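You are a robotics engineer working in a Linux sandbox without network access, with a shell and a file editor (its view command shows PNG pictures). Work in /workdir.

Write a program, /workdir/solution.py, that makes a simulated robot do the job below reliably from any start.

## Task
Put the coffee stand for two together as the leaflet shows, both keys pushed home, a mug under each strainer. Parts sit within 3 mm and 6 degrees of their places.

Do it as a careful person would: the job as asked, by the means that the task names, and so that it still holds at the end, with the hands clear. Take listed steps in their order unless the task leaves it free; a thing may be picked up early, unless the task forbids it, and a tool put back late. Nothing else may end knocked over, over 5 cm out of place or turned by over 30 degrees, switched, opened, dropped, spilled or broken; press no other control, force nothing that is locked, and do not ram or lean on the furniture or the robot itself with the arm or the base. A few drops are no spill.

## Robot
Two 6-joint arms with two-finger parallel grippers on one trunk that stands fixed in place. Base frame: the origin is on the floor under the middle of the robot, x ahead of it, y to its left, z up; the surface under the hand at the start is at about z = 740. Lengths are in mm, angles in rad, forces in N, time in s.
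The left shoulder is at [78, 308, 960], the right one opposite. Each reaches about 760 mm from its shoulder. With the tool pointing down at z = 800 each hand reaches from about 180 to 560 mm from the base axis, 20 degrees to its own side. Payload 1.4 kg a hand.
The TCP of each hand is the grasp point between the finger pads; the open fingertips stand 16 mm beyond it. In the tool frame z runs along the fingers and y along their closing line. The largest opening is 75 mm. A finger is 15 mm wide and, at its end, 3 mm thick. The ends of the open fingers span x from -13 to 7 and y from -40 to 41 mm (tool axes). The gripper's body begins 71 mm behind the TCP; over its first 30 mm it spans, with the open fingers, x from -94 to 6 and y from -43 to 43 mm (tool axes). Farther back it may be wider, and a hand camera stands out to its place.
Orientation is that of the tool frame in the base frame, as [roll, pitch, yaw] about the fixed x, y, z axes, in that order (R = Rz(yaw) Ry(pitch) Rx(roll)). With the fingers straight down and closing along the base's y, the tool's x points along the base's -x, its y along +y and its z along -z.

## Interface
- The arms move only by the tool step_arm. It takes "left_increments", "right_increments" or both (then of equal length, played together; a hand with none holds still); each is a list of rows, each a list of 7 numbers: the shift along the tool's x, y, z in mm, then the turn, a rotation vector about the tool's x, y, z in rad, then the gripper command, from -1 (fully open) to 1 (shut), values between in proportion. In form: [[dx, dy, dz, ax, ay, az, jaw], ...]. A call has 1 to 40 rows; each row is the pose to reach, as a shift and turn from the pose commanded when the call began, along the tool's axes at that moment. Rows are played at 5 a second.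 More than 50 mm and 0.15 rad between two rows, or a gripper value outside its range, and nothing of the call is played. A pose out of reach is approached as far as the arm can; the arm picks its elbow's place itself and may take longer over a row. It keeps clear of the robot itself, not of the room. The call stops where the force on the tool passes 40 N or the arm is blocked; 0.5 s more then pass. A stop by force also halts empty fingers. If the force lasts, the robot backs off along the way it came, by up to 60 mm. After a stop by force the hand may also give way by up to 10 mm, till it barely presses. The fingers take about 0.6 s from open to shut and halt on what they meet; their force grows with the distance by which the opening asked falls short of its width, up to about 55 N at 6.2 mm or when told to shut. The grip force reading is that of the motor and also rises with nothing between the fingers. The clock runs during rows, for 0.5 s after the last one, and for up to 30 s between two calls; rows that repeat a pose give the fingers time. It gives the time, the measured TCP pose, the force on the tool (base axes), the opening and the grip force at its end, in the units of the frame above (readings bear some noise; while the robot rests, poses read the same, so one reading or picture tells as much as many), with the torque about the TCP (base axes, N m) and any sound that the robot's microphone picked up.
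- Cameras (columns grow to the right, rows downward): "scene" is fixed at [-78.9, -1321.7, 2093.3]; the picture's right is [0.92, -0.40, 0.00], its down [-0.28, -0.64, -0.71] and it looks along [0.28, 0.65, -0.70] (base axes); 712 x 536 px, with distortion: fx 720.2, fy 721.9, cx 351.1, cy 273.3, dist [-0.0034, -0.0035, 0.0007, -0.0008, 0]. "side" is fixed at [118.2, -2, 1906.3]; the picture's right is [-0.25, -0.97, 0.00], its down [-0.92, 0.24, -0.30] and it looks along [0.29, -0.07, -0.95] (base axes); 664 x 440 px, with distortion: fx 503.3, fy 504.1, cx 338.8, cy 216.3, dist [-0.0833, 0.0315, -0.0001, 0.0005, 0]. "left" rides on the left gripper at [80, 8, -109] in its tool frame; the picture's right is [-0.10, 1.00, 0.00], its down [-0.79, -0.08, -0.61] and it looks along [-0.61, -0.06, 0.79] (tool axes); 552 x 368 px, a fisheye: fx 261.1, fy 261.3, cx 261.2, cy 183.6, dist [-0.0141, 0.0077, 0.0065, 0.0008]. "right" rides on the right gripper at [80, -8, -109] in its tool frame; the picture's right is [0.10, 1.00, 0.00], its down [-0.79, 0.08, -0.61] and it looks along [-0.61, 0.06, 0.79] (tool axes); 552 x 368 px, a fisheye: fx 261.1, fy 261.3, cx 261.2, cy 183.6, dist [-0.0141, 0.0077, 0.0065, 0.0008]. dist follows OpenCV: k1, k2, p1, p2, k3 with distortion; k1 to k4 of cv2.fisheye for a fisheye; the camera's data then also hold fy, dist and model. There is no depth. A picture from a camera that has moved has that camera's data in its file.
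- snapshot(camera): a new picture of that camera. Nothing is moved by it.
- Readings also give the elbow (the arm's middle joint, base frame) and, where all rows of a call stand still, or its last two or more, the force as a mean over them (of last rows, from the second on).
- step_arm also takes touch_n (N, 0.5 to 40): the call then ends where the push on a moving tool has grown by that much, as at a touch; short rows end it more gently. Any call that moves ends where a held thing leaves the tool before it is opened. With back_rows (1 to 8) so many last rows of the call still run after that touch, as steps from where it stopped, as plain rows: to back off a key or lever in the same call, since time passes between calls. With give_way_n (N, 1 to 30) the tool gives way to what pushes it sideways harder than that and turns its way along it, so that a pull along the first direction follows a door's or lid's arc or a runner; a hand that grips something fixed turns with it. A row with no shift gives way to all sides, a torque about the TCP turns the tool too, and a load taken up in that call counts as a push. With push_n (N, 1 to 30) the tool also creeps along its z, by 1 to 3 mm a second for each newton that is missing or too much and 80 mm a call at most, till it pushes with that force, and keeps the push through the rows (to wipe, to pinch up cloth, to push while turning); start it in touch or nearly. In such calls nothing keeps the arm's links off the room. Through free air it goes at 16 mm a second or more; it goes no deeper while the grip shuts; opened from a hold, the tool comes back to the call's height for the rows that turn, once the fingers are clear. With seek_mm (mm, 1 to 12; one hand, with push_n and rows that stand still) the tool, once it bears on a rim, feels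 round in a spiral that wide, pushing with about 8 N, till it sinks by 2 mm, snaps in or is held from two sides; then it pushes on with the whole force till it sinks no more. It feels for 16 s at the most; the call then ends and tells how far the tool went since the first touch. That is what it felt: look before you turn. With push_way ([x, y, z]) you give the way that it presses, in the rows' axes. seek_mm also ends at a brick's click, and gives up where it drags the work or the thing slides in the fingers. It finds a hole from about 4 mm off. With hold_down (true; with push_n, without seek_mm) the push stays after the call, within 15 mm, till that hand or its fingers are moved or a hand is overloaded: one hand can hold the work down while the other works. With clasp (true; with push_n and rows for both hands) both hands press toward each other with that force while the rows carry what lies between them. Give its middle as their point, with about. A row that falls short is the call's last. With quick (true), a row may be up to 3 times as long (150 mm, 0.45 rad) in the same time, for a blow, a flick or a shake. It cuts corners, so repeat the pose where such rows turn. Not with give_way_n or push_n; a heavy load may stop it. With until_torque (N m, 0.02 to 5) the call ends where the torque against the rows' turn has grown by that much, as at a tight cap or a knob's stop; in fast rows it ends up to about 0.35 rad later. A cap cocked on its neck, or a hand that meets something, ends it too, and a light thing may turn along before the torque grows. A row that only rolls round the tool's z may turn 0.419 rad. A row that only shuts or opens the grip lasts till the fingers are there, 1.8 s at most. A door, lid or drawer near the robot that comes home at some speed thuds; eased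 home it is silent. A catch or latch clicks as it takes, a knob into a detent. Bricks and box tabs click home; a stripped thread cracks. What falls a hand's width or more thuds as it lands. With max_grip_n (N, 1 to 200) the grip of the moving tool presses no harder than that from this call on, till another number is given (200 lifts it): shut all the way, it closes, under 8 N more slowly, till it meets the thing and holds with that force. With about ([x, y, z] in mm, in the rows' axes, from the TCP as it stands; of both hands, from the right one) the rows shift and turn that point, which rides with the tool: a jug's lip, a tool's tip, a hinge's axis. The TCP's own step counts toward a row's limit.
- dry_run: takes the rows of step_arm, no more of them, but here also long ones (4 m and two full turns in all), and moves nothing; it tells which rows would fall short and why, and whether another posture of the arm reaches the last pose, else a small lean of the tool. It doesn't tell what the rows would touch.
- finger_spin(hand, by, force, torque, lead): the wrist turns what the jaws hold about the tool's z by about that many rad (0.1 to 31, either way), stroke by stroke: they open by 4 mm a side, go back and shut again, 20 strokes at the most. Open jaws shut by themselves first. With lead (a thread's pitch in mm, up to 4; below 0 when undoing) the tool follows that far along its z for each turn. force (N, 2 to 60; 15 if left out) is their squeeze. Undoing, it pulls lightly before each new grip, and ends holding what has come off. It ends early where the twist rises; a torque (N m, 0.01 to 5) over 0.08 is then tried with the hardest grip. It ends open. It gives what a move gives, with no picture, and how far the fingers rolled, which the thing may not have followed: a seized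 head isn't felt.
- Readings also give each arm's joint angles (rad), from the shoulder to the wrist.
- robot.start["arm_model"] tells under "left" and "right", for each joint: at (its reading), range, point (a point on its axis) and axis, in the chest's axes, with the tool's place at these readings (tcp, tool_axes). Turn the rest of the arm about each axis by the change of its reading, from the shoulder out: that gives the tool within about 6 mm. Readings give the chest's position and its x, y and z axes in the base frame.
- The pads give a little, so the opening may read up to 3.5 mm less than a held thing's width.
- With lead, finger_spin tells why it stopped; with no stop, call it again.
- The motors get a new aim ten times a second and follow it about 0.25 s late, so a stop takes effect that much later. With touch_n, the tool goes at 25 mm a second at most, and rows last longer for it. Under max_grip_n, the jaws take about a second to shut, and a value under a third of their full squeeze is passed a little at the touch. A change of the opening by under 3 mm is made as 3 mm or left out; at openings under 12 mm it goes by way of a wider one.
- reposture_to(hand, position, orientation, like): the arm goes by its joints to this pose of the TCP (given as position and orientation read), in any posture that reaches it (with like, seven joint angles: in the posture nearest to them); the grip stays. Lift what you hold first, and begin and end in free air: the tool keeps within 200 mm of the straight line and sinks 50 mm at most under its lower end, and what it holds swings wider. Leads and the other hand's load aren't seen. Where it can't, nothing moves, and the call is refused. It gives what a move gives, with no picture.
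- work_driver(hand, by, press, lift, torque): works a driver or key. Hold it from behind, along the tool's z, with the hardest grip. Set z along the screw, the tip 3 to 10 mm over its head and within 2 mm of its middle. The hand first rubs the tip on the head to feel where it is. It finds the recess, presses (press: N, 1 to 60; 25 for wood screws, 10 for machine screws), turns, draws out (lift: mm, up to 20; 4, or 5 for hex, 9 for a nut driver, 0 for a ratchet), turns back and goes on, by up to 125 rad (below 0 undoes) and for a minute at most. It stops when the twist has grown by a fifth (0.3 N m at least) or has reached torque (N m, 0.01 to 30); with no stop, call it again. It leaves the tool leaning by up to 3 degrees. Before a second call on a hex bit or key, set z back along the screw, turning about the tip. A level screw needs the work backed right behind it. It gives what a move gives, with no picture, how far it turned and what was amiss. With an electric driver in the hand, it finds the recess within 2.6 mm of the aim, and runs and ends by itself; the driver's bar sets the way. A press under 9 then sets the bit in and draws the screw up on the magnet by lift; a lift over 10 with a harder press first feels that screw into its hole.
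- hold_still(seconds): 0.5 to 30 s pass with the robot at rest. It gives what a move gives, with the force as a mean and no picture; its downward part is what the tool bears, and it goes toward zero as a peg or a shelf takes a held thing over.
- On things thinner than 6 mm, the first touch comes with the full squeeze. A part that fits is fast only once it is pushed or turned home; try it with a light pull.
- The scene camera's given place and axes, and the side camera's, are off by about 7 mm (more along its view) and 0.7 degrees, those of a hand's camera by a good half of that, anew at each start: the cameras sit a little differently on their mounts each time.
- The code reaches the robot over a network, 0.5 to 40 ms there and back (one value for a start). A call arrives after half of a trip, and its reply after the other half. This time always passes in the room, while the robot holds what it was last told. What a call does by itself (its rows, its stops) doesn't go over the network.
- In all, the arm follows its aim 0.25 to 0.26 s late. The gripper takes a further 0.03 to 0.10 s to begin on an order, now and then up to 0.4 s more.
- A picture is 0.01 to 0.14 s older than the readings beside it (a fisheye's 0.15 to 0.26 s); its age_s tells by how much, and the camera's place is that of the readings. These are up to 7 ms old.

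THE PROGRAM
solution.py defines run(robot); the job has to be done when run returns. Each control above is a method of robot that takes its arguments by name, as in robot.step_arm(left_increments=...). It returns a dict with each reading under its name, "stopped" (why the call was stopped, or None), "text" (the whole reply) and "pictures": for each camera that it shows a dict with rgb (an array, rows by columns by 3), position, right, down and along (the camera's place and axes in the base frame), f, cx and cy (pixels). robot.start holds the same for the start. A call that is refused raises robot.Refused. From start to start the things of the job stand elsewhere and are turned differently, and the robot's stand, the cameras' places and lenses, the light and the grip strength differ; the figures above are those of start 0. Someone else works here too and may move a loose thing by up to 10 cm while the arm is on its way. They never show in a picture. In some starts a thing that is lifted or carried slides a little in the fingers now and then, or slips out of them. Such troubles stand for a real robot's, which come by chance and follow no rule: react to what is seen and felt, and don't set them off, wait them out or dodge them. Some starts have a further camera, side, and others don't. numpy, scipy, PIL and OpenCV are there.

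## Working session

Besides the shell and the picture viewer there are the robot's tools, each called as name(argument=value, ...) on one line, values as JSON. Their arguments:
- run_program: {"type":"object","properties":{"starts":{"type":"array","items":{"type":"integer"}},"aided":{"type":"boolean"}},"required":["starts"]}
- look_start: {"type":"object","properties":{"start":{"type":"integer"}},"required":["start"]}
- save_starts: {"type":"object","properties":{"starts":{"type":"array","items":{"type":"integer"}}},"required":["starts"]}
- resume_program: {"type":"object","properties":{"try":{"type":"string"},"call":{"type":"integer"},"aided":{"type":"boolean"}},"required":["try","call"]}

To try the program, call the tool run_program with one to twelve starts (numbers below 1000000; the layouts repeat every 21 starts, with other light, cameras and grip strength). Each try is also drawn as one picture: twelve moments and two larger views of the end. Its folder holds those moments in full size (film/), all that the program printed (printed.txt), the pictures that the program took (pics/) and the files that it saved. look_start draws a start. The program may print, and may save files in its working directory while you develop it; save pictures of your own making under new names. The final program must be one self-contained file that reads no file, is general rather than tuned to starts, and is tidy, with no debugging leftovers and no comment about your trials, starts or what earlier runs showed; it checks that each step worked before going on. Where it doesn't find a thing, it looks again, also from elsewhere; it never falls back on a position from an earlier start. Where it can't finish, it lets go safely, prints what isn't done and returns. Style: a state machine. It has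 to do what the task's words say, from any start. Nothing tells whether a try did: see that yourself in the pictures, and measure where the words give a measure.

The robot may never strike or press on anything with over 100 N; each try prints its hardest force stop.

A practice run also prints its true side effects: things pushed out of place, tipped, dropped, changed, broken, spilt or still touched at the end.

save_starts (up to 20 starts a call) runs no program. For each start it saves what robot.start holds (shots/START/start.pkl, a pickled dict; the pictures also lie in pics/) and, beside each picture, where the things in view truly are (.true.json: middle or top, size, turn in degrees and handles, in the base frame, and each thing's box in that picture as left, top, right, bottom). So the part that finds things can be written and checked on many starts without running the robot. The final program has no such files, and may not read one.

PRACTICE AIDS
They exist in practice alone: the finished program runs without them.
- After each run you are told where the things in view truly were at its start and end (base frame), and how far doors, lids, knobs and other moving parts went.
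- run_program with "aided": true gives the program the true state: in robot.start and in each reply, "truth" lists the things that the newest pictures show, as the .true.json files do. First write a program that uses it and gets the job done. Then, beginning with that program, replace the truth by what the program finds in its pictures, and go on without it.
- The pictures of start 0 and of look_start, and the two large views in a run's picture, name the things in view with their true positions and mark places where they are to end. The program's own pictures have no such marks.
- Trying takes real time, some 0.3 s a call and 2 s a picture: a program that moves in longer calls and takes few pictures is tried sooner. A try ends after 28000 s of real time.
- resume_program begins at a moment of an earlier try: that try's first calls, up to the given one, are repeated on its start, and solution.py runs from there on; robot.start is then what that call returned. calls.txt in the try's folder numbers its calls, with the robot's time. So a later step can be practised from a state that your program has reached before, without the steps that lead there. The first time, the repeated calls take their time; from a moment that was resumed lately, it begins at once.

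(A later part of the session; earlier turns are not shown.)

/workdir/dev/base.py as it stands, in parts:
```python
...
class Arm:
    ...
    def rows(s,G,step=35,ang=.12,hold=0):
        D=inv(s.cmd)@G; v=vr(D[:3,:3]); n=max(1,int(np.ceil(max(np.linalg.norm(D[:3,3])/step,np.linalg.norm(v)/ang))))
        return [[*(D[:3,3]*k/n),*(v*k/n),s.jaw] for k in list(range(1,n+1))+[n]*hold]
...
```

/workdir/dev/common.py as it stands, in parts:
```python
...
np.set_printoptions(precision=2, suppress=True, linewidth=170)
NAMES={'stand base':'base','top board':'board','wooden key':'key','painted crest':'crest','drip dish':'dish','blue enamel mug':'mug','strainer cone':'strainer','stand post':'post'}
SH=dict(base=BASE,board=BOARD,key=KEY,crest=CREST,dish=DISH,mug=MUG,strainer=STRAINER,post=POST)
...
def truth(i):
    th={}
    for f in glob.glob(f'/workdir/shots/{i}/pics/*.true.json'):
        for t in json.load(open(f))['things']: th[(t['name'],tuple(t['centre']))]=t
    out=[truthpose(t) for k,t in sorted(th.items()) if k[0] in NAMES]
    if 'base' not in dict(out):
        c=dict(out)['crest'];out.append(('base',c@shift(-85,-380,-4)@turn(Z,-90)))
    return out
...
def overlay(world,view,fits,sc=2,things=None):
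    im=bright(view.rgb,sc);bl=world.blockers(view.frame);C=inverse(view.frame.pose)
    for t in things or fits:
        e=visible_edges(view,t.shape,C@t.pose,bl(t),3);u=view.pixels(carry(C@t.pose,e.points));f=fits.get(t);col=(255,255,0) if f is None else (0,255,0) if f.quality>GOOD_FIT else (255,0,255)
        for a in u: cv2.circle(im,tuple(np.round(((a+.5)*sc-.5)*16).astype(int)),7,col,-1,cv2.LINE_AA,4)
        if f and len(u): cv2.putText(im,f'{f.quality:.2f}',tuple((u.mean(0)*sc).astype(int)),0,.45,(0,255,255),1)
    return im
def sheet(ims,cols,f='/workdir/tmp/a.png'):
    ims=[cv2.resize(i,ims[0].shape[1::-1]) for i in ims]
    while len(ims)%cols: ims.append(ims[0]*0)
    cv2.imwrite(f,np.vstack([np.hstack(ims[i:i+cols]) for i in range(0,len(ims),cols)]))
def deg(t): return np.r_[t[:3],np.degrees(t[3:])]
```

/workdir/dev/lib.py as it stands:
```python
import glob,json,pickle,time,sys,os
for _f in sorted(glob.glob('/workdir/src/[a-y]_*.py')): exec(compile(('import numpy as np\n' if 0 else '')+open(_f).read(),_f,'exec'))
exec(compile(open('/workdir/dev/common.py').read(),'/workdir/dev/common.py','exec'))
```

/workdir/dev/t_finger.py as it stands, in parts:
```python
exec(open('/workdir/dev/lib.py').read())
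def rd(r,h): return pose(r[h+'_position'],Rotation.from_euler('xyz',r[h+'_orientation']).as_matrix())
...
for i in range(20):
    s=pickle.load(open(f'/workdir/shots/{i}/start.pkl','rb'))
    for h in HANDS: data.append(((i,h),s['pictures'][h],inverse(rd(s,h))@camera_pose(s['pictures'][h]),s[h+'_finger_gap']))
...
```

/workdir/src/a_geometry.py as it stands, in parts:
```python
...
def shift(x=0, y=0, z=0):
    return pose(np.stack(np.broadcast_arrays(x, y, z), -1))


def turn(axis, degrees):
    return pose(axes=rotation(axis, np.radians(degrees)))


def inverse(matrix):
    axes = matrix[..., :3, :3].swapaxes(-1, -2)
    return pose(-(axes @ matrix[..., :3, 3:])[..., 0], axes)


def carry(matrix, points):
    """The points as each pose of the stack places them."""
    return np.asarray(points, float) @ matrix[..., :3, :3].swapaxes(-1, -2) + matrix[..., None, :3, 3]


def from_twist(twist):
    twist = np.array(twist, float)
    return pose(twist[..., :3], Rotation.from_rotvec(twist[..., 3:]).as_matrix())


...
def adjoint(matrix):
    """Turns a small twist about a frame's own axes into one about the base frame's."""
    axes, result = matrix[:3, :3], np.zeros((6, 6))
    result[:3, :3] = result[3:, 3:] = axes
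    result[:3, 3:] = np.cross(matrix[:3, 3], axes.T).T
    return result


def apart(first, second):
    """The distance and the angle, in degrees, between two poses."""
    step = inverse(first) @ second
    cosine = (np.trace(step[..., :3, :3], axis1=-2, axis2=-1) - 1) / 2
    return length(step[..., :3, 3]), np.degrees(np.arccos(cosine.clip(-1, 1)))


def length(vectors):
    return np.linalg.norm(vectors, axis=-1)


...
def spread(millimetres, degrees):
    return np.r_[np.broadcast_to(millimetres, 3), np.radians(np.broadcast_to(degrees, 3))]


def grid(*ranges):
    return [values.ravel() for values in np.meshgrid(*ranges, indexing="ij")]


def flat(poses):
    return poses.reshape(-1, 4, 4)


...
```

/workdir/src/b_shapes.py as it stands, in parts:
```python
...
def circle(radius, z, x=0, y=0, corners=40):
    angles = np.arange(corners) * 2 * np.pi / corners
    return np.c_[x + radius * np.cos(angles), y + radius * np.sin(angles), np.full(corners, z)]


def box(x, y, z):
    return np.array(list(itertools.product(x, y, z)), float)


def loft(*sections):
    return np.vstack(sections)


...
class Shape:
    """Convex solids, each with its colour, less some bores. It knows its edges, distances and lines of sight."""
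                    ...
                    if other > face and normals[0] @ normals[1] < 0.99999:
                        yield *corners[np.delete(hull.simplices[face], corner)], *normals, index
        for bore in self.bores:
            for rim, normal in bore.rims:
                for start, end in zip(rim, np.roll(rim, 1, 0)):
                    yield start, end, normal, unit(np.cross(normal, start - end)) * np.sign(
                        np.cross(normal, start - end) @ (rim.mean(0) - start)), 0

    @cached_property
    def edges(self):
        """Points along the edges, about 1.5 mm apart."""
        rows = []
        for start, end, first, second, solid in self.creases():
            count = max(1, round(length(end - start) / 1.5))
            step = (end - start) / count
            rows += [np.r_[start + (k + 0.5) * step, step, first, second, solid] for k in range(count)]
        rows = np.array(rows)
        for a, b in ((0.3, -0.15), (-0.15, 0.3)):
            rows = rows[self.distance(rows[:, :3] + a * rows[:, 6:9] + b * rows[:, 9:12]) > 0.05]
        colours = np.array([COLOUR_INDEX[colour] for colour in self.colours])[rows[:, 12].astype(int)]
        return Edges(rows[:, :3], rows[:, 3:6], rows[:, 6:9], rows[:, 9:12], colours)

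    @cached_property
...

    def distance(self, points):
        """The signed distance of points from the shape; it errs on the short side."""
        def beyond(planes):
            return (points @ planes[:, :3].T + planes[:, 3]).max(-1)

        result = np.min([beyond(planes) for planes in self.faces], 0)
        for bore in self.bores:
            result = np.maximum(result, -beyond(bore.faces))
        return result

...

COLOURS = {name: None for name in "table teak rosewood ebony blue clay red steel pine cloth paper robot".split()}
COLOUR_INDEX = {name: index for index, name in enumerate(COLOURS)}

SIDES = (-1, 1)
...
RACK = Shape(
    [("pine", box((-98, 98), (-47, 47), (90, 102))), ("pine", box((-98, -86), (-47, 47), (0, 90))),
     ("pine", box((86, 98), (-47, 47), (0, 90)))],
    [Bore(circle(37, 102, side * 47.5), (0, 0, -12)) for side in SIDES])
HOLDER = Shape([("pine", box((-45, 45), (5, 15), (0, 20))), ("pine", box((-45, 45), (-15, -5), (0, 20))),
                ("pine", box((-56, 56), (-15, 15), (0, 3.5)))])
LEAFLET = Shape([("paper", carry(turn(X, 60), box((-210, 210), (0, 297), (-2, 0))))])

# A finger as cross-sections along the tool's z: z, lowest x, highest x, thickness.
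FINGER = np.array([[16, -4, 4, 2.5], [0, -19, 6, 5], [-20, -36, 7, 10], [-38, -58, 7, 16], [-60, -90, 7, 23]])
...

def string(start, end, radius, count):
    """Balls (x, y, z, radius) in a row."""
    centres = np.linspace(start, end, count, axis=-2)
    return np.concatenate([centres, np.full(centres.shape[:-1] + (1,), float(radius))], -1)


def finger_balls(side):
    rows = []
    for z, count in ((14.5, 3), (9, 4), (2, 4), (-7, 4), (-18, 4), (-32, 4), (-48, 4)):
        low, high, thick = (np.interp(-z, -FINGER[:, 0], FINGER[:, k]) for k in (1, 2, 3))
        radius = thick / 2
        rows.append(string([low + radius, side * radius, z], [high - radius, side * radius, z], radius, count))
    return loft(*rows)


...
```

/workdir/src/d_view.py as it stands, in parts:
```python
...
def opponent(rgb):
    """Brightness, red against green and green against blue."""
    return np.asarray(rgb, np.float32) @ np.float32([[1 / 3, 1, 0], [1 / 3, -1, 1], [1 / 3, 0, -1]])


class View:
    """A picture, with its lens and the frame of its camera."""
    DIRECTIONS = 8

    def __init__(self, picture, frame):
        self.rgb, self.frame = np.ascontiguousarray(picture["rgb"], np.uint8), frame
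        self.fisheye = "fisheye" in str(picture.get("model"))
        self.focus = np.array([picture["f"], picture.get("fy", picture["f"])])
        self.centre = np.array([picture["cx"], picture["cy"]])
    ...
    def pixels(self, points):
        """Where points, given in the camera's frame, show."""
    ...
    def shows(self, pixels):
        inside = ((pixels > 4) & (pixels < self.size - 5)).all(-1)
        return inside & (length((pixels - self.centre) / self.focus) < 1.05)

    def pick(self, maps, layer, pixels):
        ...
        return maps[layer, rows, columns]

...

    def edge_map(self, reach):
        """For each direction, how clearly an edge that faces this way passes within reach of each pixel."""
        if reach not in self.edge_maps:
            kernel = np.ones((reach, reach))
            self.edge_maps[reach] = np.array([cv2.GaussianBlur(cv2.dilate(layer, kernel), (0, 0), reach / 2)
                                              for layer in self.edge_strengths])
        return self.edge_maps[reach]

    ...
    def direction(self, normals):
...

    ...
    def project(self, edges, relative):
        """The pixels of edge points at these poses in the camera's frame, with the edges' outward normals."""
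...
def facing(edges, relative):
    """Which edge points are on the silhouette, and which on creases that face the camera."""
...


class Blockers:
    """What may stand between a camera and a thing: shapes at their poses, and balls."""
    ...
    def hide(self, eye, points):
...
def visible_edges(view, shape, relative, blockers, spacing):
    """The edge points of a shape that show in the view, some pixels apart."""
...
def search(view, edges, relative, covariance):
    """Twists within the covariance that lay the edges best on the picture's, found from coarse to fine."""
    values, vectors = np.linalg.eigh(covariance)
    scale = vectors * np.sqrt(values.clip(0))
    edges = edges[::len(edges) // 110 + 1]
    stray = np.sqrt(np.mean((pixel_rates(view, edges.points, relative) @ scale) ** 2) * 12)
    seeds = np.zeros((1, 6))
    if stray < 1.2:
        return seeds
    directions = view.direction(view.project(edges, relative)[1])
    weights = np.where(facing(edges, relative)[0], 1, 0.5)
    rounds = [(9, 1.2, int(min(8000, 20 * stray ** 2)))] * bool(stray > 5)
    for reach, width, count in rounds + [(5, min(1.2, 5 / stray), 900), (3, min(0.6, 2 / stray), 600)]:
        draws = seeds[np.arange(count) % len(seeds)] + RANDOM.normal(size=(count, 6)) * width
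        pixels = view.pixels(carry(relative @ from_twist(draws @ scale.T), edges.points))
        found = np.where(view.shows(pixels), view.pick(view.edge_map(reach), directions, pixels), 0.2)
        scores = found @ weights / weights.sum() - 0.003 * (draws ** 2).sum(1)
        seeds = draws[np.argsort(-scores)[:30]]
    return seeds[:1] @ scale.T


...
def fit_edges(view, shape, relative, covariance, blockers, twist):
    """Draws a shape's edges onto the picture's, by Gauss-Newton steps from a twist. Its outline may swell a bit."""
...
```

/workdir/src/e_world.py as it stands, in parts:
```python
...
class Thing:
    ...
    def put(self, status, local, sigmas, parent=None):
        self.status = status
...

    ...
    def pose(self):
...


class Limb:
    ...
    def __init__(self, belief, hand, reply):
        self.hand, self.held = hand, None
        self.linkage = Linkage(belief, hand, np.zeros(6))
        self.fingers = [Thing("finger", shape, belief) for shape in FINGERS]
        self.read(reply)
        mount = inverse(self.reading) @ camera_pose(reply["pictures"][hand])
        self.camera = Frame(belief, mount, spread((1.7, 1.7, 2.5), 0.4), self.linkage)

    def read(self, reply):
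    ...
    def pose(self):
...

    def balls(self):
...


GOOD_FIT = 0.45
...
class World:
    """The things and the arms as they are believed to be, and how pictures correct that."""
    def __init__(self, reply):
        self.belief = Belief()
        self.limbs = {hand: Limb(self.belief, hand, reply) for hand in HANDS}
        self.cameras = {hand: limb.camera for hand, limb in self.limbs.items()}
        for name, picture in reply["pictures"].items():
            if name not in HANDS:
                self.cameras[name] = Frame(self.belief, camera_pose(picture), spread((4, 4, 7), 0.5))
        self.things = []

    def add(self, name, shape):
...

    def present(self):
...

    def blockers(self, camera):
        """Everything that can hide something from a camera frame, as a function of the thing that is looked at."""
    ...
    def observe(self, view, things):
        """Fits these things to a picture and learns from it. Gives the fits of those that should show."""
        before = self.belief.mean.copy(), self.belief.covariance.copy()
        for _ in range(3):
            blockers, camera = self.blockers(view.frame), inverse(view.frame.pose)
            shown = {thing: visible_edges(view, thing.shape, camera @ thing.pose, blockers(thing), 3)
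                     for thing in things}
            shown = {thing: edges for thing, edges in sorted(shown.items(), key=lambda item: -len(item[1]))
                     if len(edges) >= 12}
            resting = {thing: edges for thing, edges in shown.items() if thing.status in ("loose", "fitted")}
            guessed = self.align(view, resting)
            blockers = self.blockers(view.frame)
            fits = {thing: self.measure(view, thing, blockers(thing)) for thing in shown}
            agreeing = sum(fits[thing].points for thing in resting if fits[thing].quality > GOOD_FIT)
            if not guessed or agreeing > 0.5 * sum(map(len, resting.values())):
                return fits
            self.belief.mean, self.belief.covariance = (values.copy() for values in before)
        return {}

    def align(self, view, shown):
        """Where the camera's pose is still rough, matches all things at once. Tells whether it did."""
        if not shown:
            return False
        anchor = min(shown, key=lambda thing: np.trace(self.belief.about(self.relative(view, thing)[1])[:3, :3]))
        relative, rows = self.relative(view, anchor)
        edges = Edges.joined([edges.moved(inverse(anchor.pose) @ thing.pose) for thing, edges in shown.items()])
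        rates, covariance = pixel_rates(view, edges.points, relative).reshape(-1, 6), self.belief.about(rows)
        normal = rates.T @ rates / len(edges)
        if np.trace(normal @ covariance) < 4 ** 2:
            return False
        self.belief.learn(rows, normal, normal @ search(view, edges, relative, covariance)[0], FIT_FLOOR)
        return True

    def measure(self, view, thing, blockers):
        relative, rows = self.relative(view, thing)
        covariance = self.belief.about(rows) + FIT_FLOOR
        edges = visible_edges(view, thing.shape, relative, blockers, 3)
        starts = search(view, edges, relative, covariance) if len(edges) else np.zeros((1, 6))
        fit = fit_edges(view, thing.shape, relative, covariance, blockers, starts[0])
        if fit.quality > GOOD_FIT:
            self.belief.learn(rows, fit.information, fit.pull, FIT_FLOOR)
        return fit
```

View /workdir/tmp/a.png

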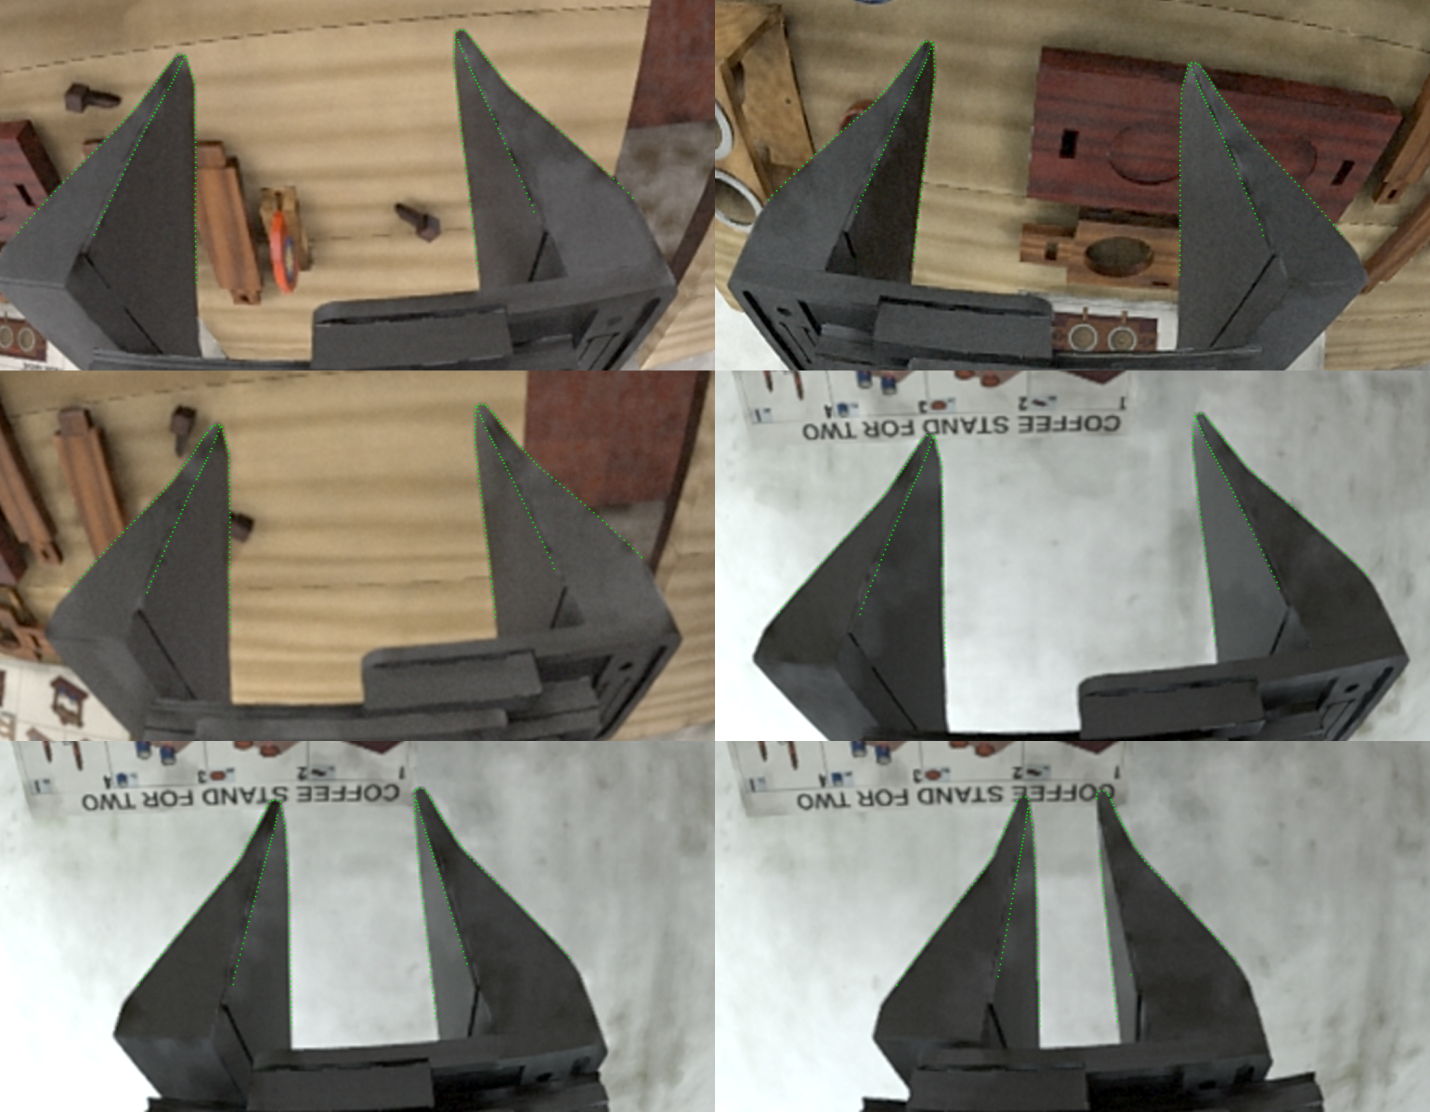

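```bash
cd /workdir && python3 - <<'E'
s=open('src/b_shapes.py').read()
a=s.index('# A finger as');b=s.index('def string')
s=s[:a]+'''# A finger as cross-sections along the tool's z: z, its span in x, and its span outward from the pad.
FINGER = np.array([[15.9, -5.1, 5.5, 0.5, 3.3], [9, -9.5, 6.3, 0.1, 4.2], [0, -18.8, 5.9, 0.5, 5.7],
                   [-18, -32.8, 7, 1.1, 9.1], [-38, -50.6, 6.9, 2.3, 18], [-50, -70, 7, 3, 22.7],
                   [-62, -90, 7, 2, 24.5]])
FINGERS = [Shape([("robot", loft(*[box(row[1:3], side * row[3:], row[:1]) for row in FINGER[k:k + 2]]))
                  for k in range(len(FINGER) - 1)]) for side in SIDES]
PALM = Shape([("robot", box((-94, 8), (-50, 50), (-95, -57)))])


'''+s[b:]
s=s.replace('''for k in (1, 2, 3))
        radius = thick / 2
        rows.append(string([low + radius, side * radius, z], [high - radius, side * radius, z], radius, count))''','''for k in (1, 2, 4))
        radius, low, high = thick / 2, min(low, -7), max(high, 7)
        rows.append(string([low + radius, side * radius, z], [high - radius, side * radius, z], radius, count))''')
open('src/b_shapes.py','w').write(s)
s=open('src/e_world.py').read()
s=s.replace("spread((1.7, 1.7, 2.5), 0.4)","spread((2.3, 2.3, 4.5), 0.4)").replace('''if thing.status in ("loose", "fitted")}''','''if thing.status != "held"}''')
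open('src/e_world.py','w').write(s)
E
cat > dev/t_col.py <<'E'
exec(open('/workdir/dev/lib.py').read())
out=[]
def collect(w,v,T0,tag):
    bl=w.blockers(v.frame);C=v.frame.pose;eye=C[:3,3];img=np.log(v.smooth+8);rows=[]
    B=[t for t in T0 if t.name=='base'][0].pose
    def take(P,b,name):
        u=v.pixels(carry(inverse(C),P));ok=v.shows(u)&~b.hide(eye,P);u=u[ok].round().astype(int);u=np.unique(u,axis=0)
        return img[u[:,1],u[:,0]]
    a,b=grid(np.arange(-600,700,12.),np.arange(-300,220,12.));tb=take(carry(B,np.c_[a,b,a*0+1]),bl(None),'table')
    if len(tb)<200: return
    ref=np.median(tb,0);out.append((tag,'table',tb-ref,ref))
    for t in T0:
        s=t.shape;P=RANDOM.uniform(s.low,s.high,(1500,3));P=P[s.distance(P)<-(2 if t.name not in('dish','mug','strainer') else .5)]
        if t.name=='strainer': P=circle(37,78)
        out.append((tag,t.name,take(carry(t.pose,P),bl(t),t.name)-ref,ref))
    if tag[1] in('scene','side'):
        P=np.vstack([l.balls()[54:75,:3] for l in w.limbs.values()]+[np.c_[RANDOM.uniform(-60,140,50),RANDOM.uniform(-400,400,50),np.full(50,865)]]);out.append((tag,'robot',take(P,Blockers([],np.zeros((0,4))),'')-ref,ref))
def fixtures(w,tr):
    c=[M for k,M in tr if k=='strainer'];m=(c[0]+c[1])/2;r=w.add('rack',RACK);r.put('fixed',m@shift(z=-27),np.zeros(6));r=w.add('holder',HOLDER);r.put('fixed',dict(tr)['crest']@shift(z=-4),np.zeros(6))
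for i in range(20):
    s=pickle.load(open(f'/workdir/shots/{i}/start.pkl','rb'));w=World(s);tr=truth(i)
    for k,M in tr: t=w.add(k,SH[k]);t.put('loose',M,spread((1,1,.5),(.3,.3,1)))
    T0=w.things[:];fixtures(w,tr);txt=''
    for c in ('scene','side','left','right'):
        v=View(s['pictures'][c],w.cameras[c])
        if c in HANDS: f=w.observe(v,w.limbs[c].fingers);txt+=' fing '+' '.join('%.2f'%x.quality for x in f.values())
        f=w.observe(v,T0);txt+=f' {c} {sum(x.quality>GOOD_FIT for x in f.values())}/{len(f)}'
        if f: collect(w,v,T0,(i,c))
    print(i,len(tr),txt,[deg(w.belief.mean[l.linkage.foot.slots])[:3].round().tolist() for l in w.limbs.values()],[np.degrees(w.belief.mean[l.linkage.offset])[3:].round(1).tolist() for l in w.limbs.values()])
pickle.dump(out,open('/workdir/tmp/col.pkl','wb'))
E
python3 dev/t_col.py; cat > tmp/t.py <<'E'
exec(open('/workdir/dev/lib.py').read())
out=pickle.load(open('tmp/col.pkl','rb'));ims=[]
for n in 'table base board post key crest dish mug strainer robot'.split():
    d=opponent(np.vstack([o[2] for o in out if o[1]==n]));print(n,len(d),np.median(d,0),1.48*np.median(abs(d-np.median(d,0)),0))
    im=[]
    for a,b,ra,rb in((1,2,(-1,1.8),(-1.6,.8)),(1,0,(-1,1.8),(-2.5,1))):
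        H=np.histogram2d(d[:,b],d[:,a],80,(rb,ra))[0][::-1];H=cv2.resize((255*(H/H.max())**.4).astype('u1'),(240,240),interpolation=0);H=cv2.applyColorMap(H,cv2.COLORMAP_INFERNO)
        cv2.drawMarker(H,(int(-ra[0]/(ra[1]-ra[0])*240),int(rb[1]/(rb[1]-rb[0])*240)),(0,255,0));cv2.putText(H,n,(5,15),0,.5,(255,255,255));im.append(H)
    ims.append(np.vstack(im))
sheet(ims,5)
r=opponent(np.array([o[3] for o in out if o[1]=='table']));print(r.mean(0),r.std(0),r.min(0),r.max(0))
E
python3 tmp/t.py
```

```text
0 13  scene 12/12 side 13/13 fing 0.76 0.73 left 6/9 fing 0.76 0.73 right 11/11 [[10.0, -0.0, 2.0], [-5.0, -3.0, 2.0]] [[2.5, -0.1, 0.8], [-0.5, 2.1, 0.9]]
1 13  scene 13/13 side 13/13 fing 0.72 0.77 left 10/10 fing 0.78 0.68 right 8/8 [[10.0, -1.0, 2.0], [-2.0, -3.0, 2.0]] [[2.2, 0.4, -3.6], [-0.4, 2.3, 0.5]]
2 13  scene 13/13 side 13/13 fing 0.63 0.78 left 13/13 fing 0.77 0.72 right 12/13 [[2.0, 3.0, 1.0], [2.0, 7.0, 2.0]] [[0.8, -0.3, -0.1], [1.1, -4.1, 0.2]]
3 13  scene 13/13 side 13/13 fing 0.64 0.82 left 9/9 fing 0.79 0.76 right 8/8 [[-3.0, 1.0, 1.0], [-15.0, -2.0, -0.0]] [[-0.3, -0.9, -2.0], [-2.9, 0.2, -0.8]]
4 13  scene 13/13 side 12/12 fing 0.53 0.75 left 7/7 fing 0.73 0.75 right 11/11 [[0.0, -2.0, 1.0], [4.0, 3.0, 3.0]] [[0.4, 0.9, -0.0], [1.2, -0.9, -1.6]]
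5 13  scene 13/13 side 13/13 fing 0.64 0.76 left 6/6 fing 0.76 0.71 right 12/12 [[11.0, 3.0, 3.0], [3.0, 1.0, 2.0]] [[3.1, -1.1, 0.6], [0.9, 0.1, 1.8]]
6 13  scene 12/12 side 11/11 fing 0.73 0.68 left 10/10 fing 0.74 0.69 right 4/6 [[-2.0, 2.0, -0.0], [-9.0, 3.0, -0.0]] [[-0.9, -0.6, -3.2], [-1.4, -3.7, 2.2]]
7 13  scene 12/12 side 13/13 fing 0.66 0.69 left 9/9 fing 0.81 0.61 right 8/8 [[1.0, 4.0, 3.0], [-8.0, -2.0, 1.0]] [[0.6, -1.4, -0.9], [-1.6, 1.3, -0.9]]
8 13  scene 13/13 side 10/10 fing 0.66 0.77 left 11/11 fing 0.74 0.72 right 12/13 [[2.0, 2.0, 0.0], [5.0, 4.0, 3.0]] [[0.3, 0.1, 1.0], [1.3, -1.3, -0.2]]
9 13  scene 13/13 side 13/13 fing 0.53 0.76 left 12/13 fing 0.77 0.66 right 8/8 [[2.0, 3.0, 1.0], [-10.0, 0.0, 0.0]] [[0.1, -1.1, 2.0], [-2.1, 0.6, 0.9]]
10 13  scene 13/13 side 13/13 fing 0.76 0.77 left 9/9 fing 0.73 0.68 right 9/11 [[-1.0, 2.0, 1.0], [15.0, -1.0, 4.0]] [[-0.0, -1.4, 0.0], [3.6, -0.4, -1.6]]
11 13  scene 13/13 side 11/11 fing 0.78 0.73 left 8/8 fing 0.67 0.68 right 10/11 [[3.0, -0.0, 1.0], [9.0, 3.0, 1.0]] [[0.7, 0.9, 2.2], [1.2, -1.6, 1.2]]
12 13  scene 13/13 side 11/11 fing 0.60 0.77 left 10/10 fing 0.67 0.65 right 11/11 [[3.0, 2.0, 1.0], [-9.0, -0.0, 0.0]] [[1.0, -0.9, -3.8], [-2.2, 0.5, -0.5]]
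13 13  scene 13/13 side 12/12 fing 0.63 0.77 left 10/12 fing 0.70 0.63 right 13/13 [[11.0, 5.0, 2.0], [-4.0, 8.0, 1.0]] [[2.7, -1.3, -1.7], [-0.6, -3.9, 3.9]]
14 13  scene 13/13 side 13/13 fing 0.68 0.73 left 8/8 fing 0.76 0.68 right 11/11 [[-2.0, -2.0, 2.0], [7.0, 5.0, 3.0]] [[-0.2, 0.9, -1.2], [1.8, -2.2, -4.3]]
15 13  scene 13/13 side 11/11 fing 0.63 0.73 left 13/13 fing 0.69 0.65 right 11/13 [[-2.0, 5.0, -0.0], [8.0, 5.0, 3.0]] [[-1.0, -1.4, 1.9], [2.3, -2.9, -1.2]]
16 13  scene 13/13 side 12/12 fing 0.66 0.66 left 5/7 fing 0.60 0.66 right 12/13 [[10.0, -5.0, 3.0], [2.0, -1.0, 2.0]] [[2.1, 3.5, -2.3], [0.3, 1.5, -0.5]]
17 13  scene 12/12 side 13/13 fing 0.66 0.76 left 9/9 fing 0.71 0.69 right 10/10 [[1.0, 2.0, 0.0], [-9.0, -1.0, -1.0]] [[1.2, 0.5, -2.9], [-1.6, 1.3, -0.1]]
18 13  scene 12/12 side 12/12 fing 0.66 0.73 left 13/13 fing 0.81 0.68 right 8/8 [[-5.0, 4.0, -1.0], [-14.0, -3.0, -1.0]] [[-1.7, -1.8, 0.6], [-2.9, 1.1, -0.8]]
19 13  scene 12/12 side 12/12 fing 0.66 0.67 left 12/12 fing 0.77 0.65 right 6/6 [[3.0, 3.0, 1.0], [-6.0, 0.0, 0.0]] [[0.2, -0.9, 3.1], [-1.7, -0.5, 1.7]]
table 203591 [-0. -0. -0.] [0.32 0.02 0.03]
base 70227 [-0.7   0.34 -0.23] [0.22 0.12 0.04]
board 25685 [-0.42  0.23  0.03] [0.2  0.05 0.08]
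post 79211 [-0.48  0.25  0.08] [0.19 0.04 0.07]
key 10601 [-1.09  0.08 -0.17] [0.36 0.06 0.09]
crest 12563 [-0.31  0.57 -0.08] [0.31 0.49 0.36]
dish 22509 [-0.71  0.4   0.07] [0.45 0.2  0.2 ]
mug 11156 [-0.48 -0.21 -0.5 ] [0.41 0.11 0.27]
strainer 4471 [ 0.33 -0.14 -0.27] [0.27 0.03 0.04]
robot 3490 [-0.79 -0.18 -0.34] [0.37 0.02 0.04]
[4.63 0.16 0.31] [0.16 0.04 0.04] [4.24 0.   0.23] [4.93 0.25 0.42]
```

View /workdir/tmp/a.png

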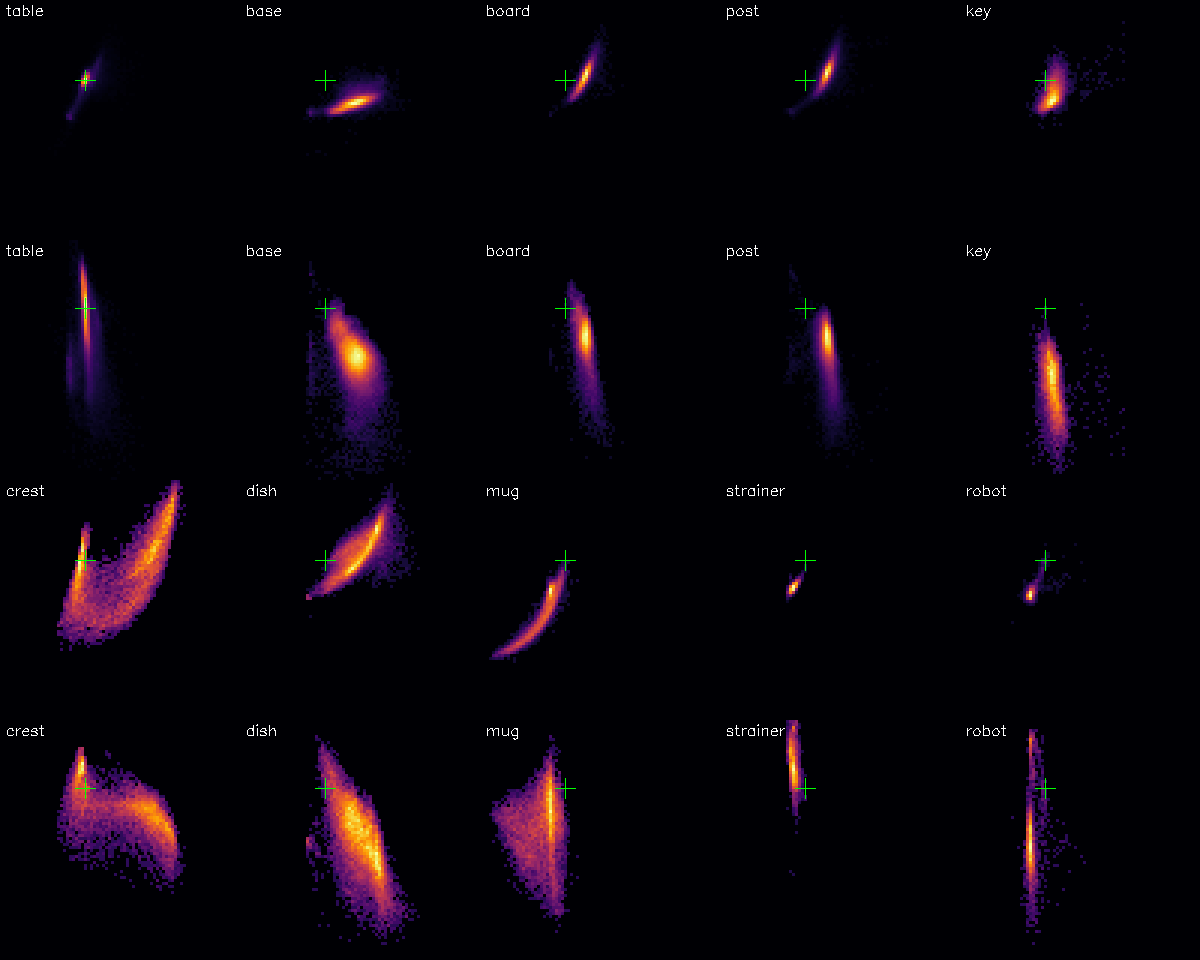

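```bash
cd /workdir && python3 - <<'E'
s=open('src/b_shapes.py').read()
a=s.index('COLOURS = {');b=s.index('COLOUR_INDEX =')
s=s[:a]+'''# Colours against the table's, in logarithms (brightness, red to green, green to blue): in glare, in shade, scatter.
COLOURS = {
    "table": ((0.5, -0.05, -0.08), (-0.9, 0.09, 0.13), 0.03),
    "teak": ((-0.1, 0.14, -0.1), (-1.0, 0.34, 0.25), 0.045),
    "rosewood": ((-0.3, 0.1, -0.29), (-1.0, 0.55, -0.16), 0.05),
    "ebony": ((-0.7, 0.02, -0.26), (-1.6, 0.15, -0.08), 0.06),
    "clay": ((-0.1, 0.2, -0.15), (-1.1, 0.68, 0.4), 0.1),
    "red": ((-0.2, 0.65, -0.1), (-0.6, 1.15, 0.65), 0.16),
    "blue": ((-0.3, -0.2, -0.58), (-0.7, -0.7, -1.0), 0.1),
    "white": ((0.8, -0.17, -0.32), (-0.1, -0.12, -0.24), 0.04),
    "grey": ((-0.6, -0.18, -0.34), (-1.8, -0.17, -0.33), 0.04),
}
'''+s[b:]
s=s.replace('"steel"','"white"').replace('"paper"','"white"').replace('"pine"','"table"').replace('"cloth"','"table"').replace('("robot",','("grey",')
s=s.replace('''    def distance(self, points):''','''    @cached_property
    def body(self):
        """Some points inside the first solid, whose colour the shape goes by."""
        points = RANDOM.uniform(self.solids[0].min(0), self.solids[0].max(0), (2000, 3))
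        return points[self.distance(points) < -0.5][:40]

    def distance(self, points):''')
open('src/b_shapes.py','w').write(s)
s=open('src/d_view.py').read()
s=s.replace('''    def edge_map(self, reach):''','''    def from_above(self, image, height):
        """An image of the picture's size, laid out over the plan of the table as it shows at this height."""
        pixels = self.pixels(carry(inverse(self.frame.pose), np.c_[PLAN.reshape(-1, 2), np.full(PLAN.size // 2, height)]))
        pixels[~self.shows(pixels)] = -9
        return cv2.remap(image, pixels.astype(np.float32).reshape(PLAN.shape), None, cv2.INTER_LINEAR)

    @cached_property
    def likeness(self):
        """For each colour, how likely each pixel is to be of it. The table's own colour serves as the measure."""
        shades = opponent(np.log(self.smooth + 8))
        samples, table = self.from_above(shades, TABLE).reshape(-1, 3), np.float32([4.6, 0.16, 0.31])
        for width in (0.14, 0.08, 0.05):
            near = length((samples - table) * [0.12, 1, 1]) < width
            table = np.median(samples[near], 0) if near.sum() > 100 else table
        layers = []
        for glare, shade, scatter in COLOURS.values():
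            scale = np.float32([0.35, scatter, scatter])
            offsets, line = (shades - table - np.float32(glare)) / scale, np.subtract(shade, glare, dtype="f") / scale
            offsets -= (offsets @ line / (line @ line)).clip(0, 1)[..., None] * line
            layers.append((1 + (offsets ** 2).sum(-1) / 4) ** -4)
        return layers / (np.sum(layers, 0) + 0.02)

    def edge_map(self, reach):''')
s=s.replace('''class View:''','''CELL = 6
PLAN = np.stack(np.meshgrid(np.arange(-60, 1000, CELL), np.arange(-1000, 1000, CELL), indexing="ij"), -1)


class View:''')
s+='''
def sightings(view, shape, rests, area, unexplained):
    """The likeliest poses, well apart, of a shape that rests in one of these ways within an area of the plan."""
    likeness = view.likeness[COLOUR_INDEX[shape.colours[0]]] * unexplained
    stride = 1 + (shape.radius > 100) + (shape.radius > 200)
    poses = []
    for rest in rests:
        middle = carry(rest, shape.body).mean(0)
        weight = cv2.GaussianBlur(view.from_above(likeness, TABLE + middle[Z]), (0, 0), shape.radius / 3 / CELL)
        cells = PLAN[::stride, ::stride][((weight * area)[::stride, ::stride] > 0.1)]
        cells = RANDOM.permutation(cells)[:1500 // len(rests)]
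        turned = turn(Z, np.arange(0, 360, 6 if stride > 1 else 15)) @ shift(*-middle[:2]) @ rest
        poses.append(flat(shift(*cells.T, TABLE)[:, None] @ turned))
    poses = np.concatenate(poses)
    relative = inverse(view.frame.pose) @ poses
    colour = view.pick(likeness[None], 0, view.pixels(carry(relative, shape.body))).mean(1)
    best = np.argsort(-colour)[:min(3000, (colour > 0.15).sum())]
    edges = shape.edges[np.logical_or(*facing(shape.edges, relative[best[:300:10]])).any(0)]
    edges = edges[::len(edges) // 220 + 1]
    pixels, normals, steps = view.project(edges, relative[best])
    weights = facing(edges, relative[best])[0] * (steps + 1e-3)
    found = view.pick(view.edge_map(5), view.direction(normals), pixels)
    scores = colour[best] + 1.5 * (found * weights).sum(1) / (weights.sum(1) + 1e-9)
    left, chosen = poses[best[np.argsort(-scores)]], []
    while len(left) and len(chosen) < 8:
        chosen.append(left[0])
        distance, angle = apart(left[0] @ pose(shape.middle), left @ pose(shape.middle))
        left = left[(distance > 8 + shape.radius / 6) | (angle > 100)]
    return chosen

'''
open('src/d_view.py','w').write(s)
s=open('src/e_world.py').read()
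s=s.rstrip()+'''

    def map_table(self, view):
        """Adds what the view shows of the table's top to the plan of it."""
        wood = view.from_above(view.likeness[COLOUR_INDEX["table"]], TABLE) > 0.6
        wood = cv2.morphologyEx((wood | self.table).astype(np.uint8), cv2.MORPH_OPEN, np.ones((5, 5)))
        count, labels, sizes, _ = cv2.connectedComponentsWithStats(wood)
        if count > 1:
            largest = cv2.findNonZero(np.uint8(labels == 1 + sizes[1:, cv2.CC_STAT_AREA].argmax()))
            self.table = cv2.fillConvexPoly(np.zeros_like(wood), cv2.convexHull(largest), 1) > 0

    def unexplained(self, view, sought):
        """The pixels that no known thing accounts for."""
        mask = np.ones(view.rgb.shape[:2], np.uint8)
        for thing in self.present():
            for corners in thing.shape.solids * (thing is not sought and thing.shape.colours[0] != "table"):
                pixels = view.pixels(carry(inverse(view.frame.pose) @ thing.pose, corners))
                if view.shows(pixels).any():
                    cv2.fillConvexPoly(mask, cv2.convexHull(pixels.round().astype(np.int32)), 0)
        return mask

    def find(self, views, thing, rests, area, sigmas):
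        """Searches the pictures for a thing. Gives the pose that they bear out best, with its merit, or None."""
        shape, best = thing.shape, None
        blockers = [self.blockers(view.frame)(thing) for view in views]
        masks = [self.unexplained(view, thing) for view in views]
        for view, blocker, mask in zip(views, blockers, masks):
            for placed in sightings(view, shape, rests, area, mask):
                placed, fit = settle(view, shape, placed, sigmas, blocker)
                if fit.quality > GOOD_FIT:
                    merit = sum(evidence(other, shape, placed, *rest) for other, *rest in zip(views, blockers, masks))
                    best = max(best or (0, None), (merit, placed), key=lambda item: item[0])
        return best


def pivoted(placed, pivot, sigmas):
    """The covariance of a pose's twist, from sigmas that go by the parent's axes and turn it about its pivot."""
    change = adjoint(inverse(placed) @ pose(carry(placed, [pivot])[0]))
    return change @ np.diag(np.square(sigmas)) @ change.T


def settle(view, shape, placed, sigmas, blockers):
    """Fits a shape near a pose, without learning from it."""
    relative, covariance = inverse(view.frame.pose) @ placed, pivoted(placed, shape.middle, sigmas)
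    start = search(view, visible_edges(view, shape, relative, blockers, 3), relative, covariance)
    fit = fit_edges(view, shape, relative, covariance, blockers, start)
    return placed @ from_twist(fit.twist), fit


def evidence(view, shape, placed, blockers, unexplained):
    """How strongly a view bears out a shape near a pose by edges and colour; 0 where it can't tell."""
    placed, fit = settle(view, shape, placed, spread((3, 3, 1), (0.3, 0.3, 1)), blockers)
    points = carry(placed, shape.body)
    pixels = view.pixels(carry(inverse(view.frame.pose), points))
    seen = view.shows(pixels) & ~blockers.hide(view.frame.pose[:3, 3], points)
    likeness = view.likeness[COLOUR_INDEX[shape.colours[0]]] * unexplained
    colour = view.pick(likeness[None], 0, pixels[seen]).mean() if seen.any() else 0
    return seen.mean() * (fit.quality - 0.5 + min(colour, 0.7) - 0.25)

'''
s=s.replace('''        self.things = []
''','''        self.things, self.table = [], np.zeros(PLAN.shape[:2], bool)
''').replace("search(view, edges, relative, covariance)[0]","search(view, edges, relative, covariance)")
s=s.replace('''        edges = visible_edges(view, thing.shape, relative, blockers, 3)
        starts = search(view, edges, relative, covariance) if len(edges) else np.zeros((1, 6))
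        fit = fit_edges(view, thing.shape, relative, covariance, blockers, starts[0])
''','''        start = search(view, visible_edges(view, thing.shape, relative, blockers, 3), relative, covariance)
        fit = fit_edges(view, thing.shape, relative, covariance, blockers, start)
''')
open('src/e_world.py','w').write(s)
s=open('src/d_view.py').read()
s=s.replace('''"""Twists within the covariance that lay the edges best on the picture's, found from coarse to fine."""
''','''"""The twist within the covariance that lays the edges best on the picture's, found from coarse to fine."""
    if len(edges) < 8:
        return np.zeros(6)
''').replace('''    if stray < 1.2:
        return seeds
''','''    if stray < 1.2:
        return seeds[0]
''').replace("return seeds[:1] @ scale.T","return scale @ seeds[0]")
open('src/d_view.py','w').write(s)
E
cat > dev/t_det.py <<'E'
exec(open('/workdir/dev/lib.py').read())
REST=dict(leaflet=pose(),base=pose(),board=shift(z=12),post=shift(z=9)@turn(Y,-90),strainer=shift(z=27),dish=pose(),mug=pose(),crest=shift(z=4),key=pose());SH['leaflet']=LEAFLET
cams=sys.argv[1].split(',');ims=[]
for i in (map(int,sys.argv[2:]) if sys.argv[2:] else range(20)):
    s=pickle.load(open(f'/workdir/shots/{i}/start.pkl','rb'));w=World(s);tr=truth(i);t0=time.time()
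    vs=[View(s['pictures'][c],w.cameras[c]) for c in cams]
    for v in vs: w.map_table(v)
    txt=''
    for k in 'base leaflet board post post strainer strainer dish dish mug mug crest key key'.split():
        t=w.add(k,SH[k]);sg=spread((5,5,6 if k=='board' else .3),(1,1,6) if k=='board' else (.1,.1,6))
        b=w.find(vs,t,[REST[k]],w.table,sg)
        if b is None or b[1] is None: txt+=f' {k[:3]}:--';continue
        t.put('loose',b[1],sg)
        for v in vs: w.observe(v,[t])
        if k=='leaflet': txt+=f' lea:{b[0]:.2f}';continue
        m=pose(t.shape.middle);d,a=min([apart(M@m,t.pose@m) if k!='dish' else (apart(M,t.pose)[0],0) for n,M in tr if n==k])
        if k in('base','crest'): a=min(a,180-a)
        txt+=f' {k[:3]}:{b[0]:.2f}'+(f'[d{d:.0f}]' if d>32 else f'[a{a:.0f}]' if a>12 else '')
    print(i,'%.0fs'%(time.time()-t0),txt,flush=True)
    for v in vs: ims.append(overlay(w,v,{},1.4,w.present()))
if sys.argv[2:]: sheet(ims,2)
E
python3 dev/t_det.py scene,side 0 16 2>&1 | tail
```

```text
0 24s  bas:0.88 lea:1.40 boa:1.24 pos:1.22 pos:1.02 str:-- str:-- dis:1.29 dis:1.22 mug:1.26 mug:0.62 cre:0.59 key:0.90 key:0.76
16 18s  bas:1.17 lea:1.47 boa:0.95 pos:1.10 pos:1.11 str:-- str:-- dis:-- dis:-- mug:-- mug:-- cre:1.05 key:1.45 key:1.44
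```

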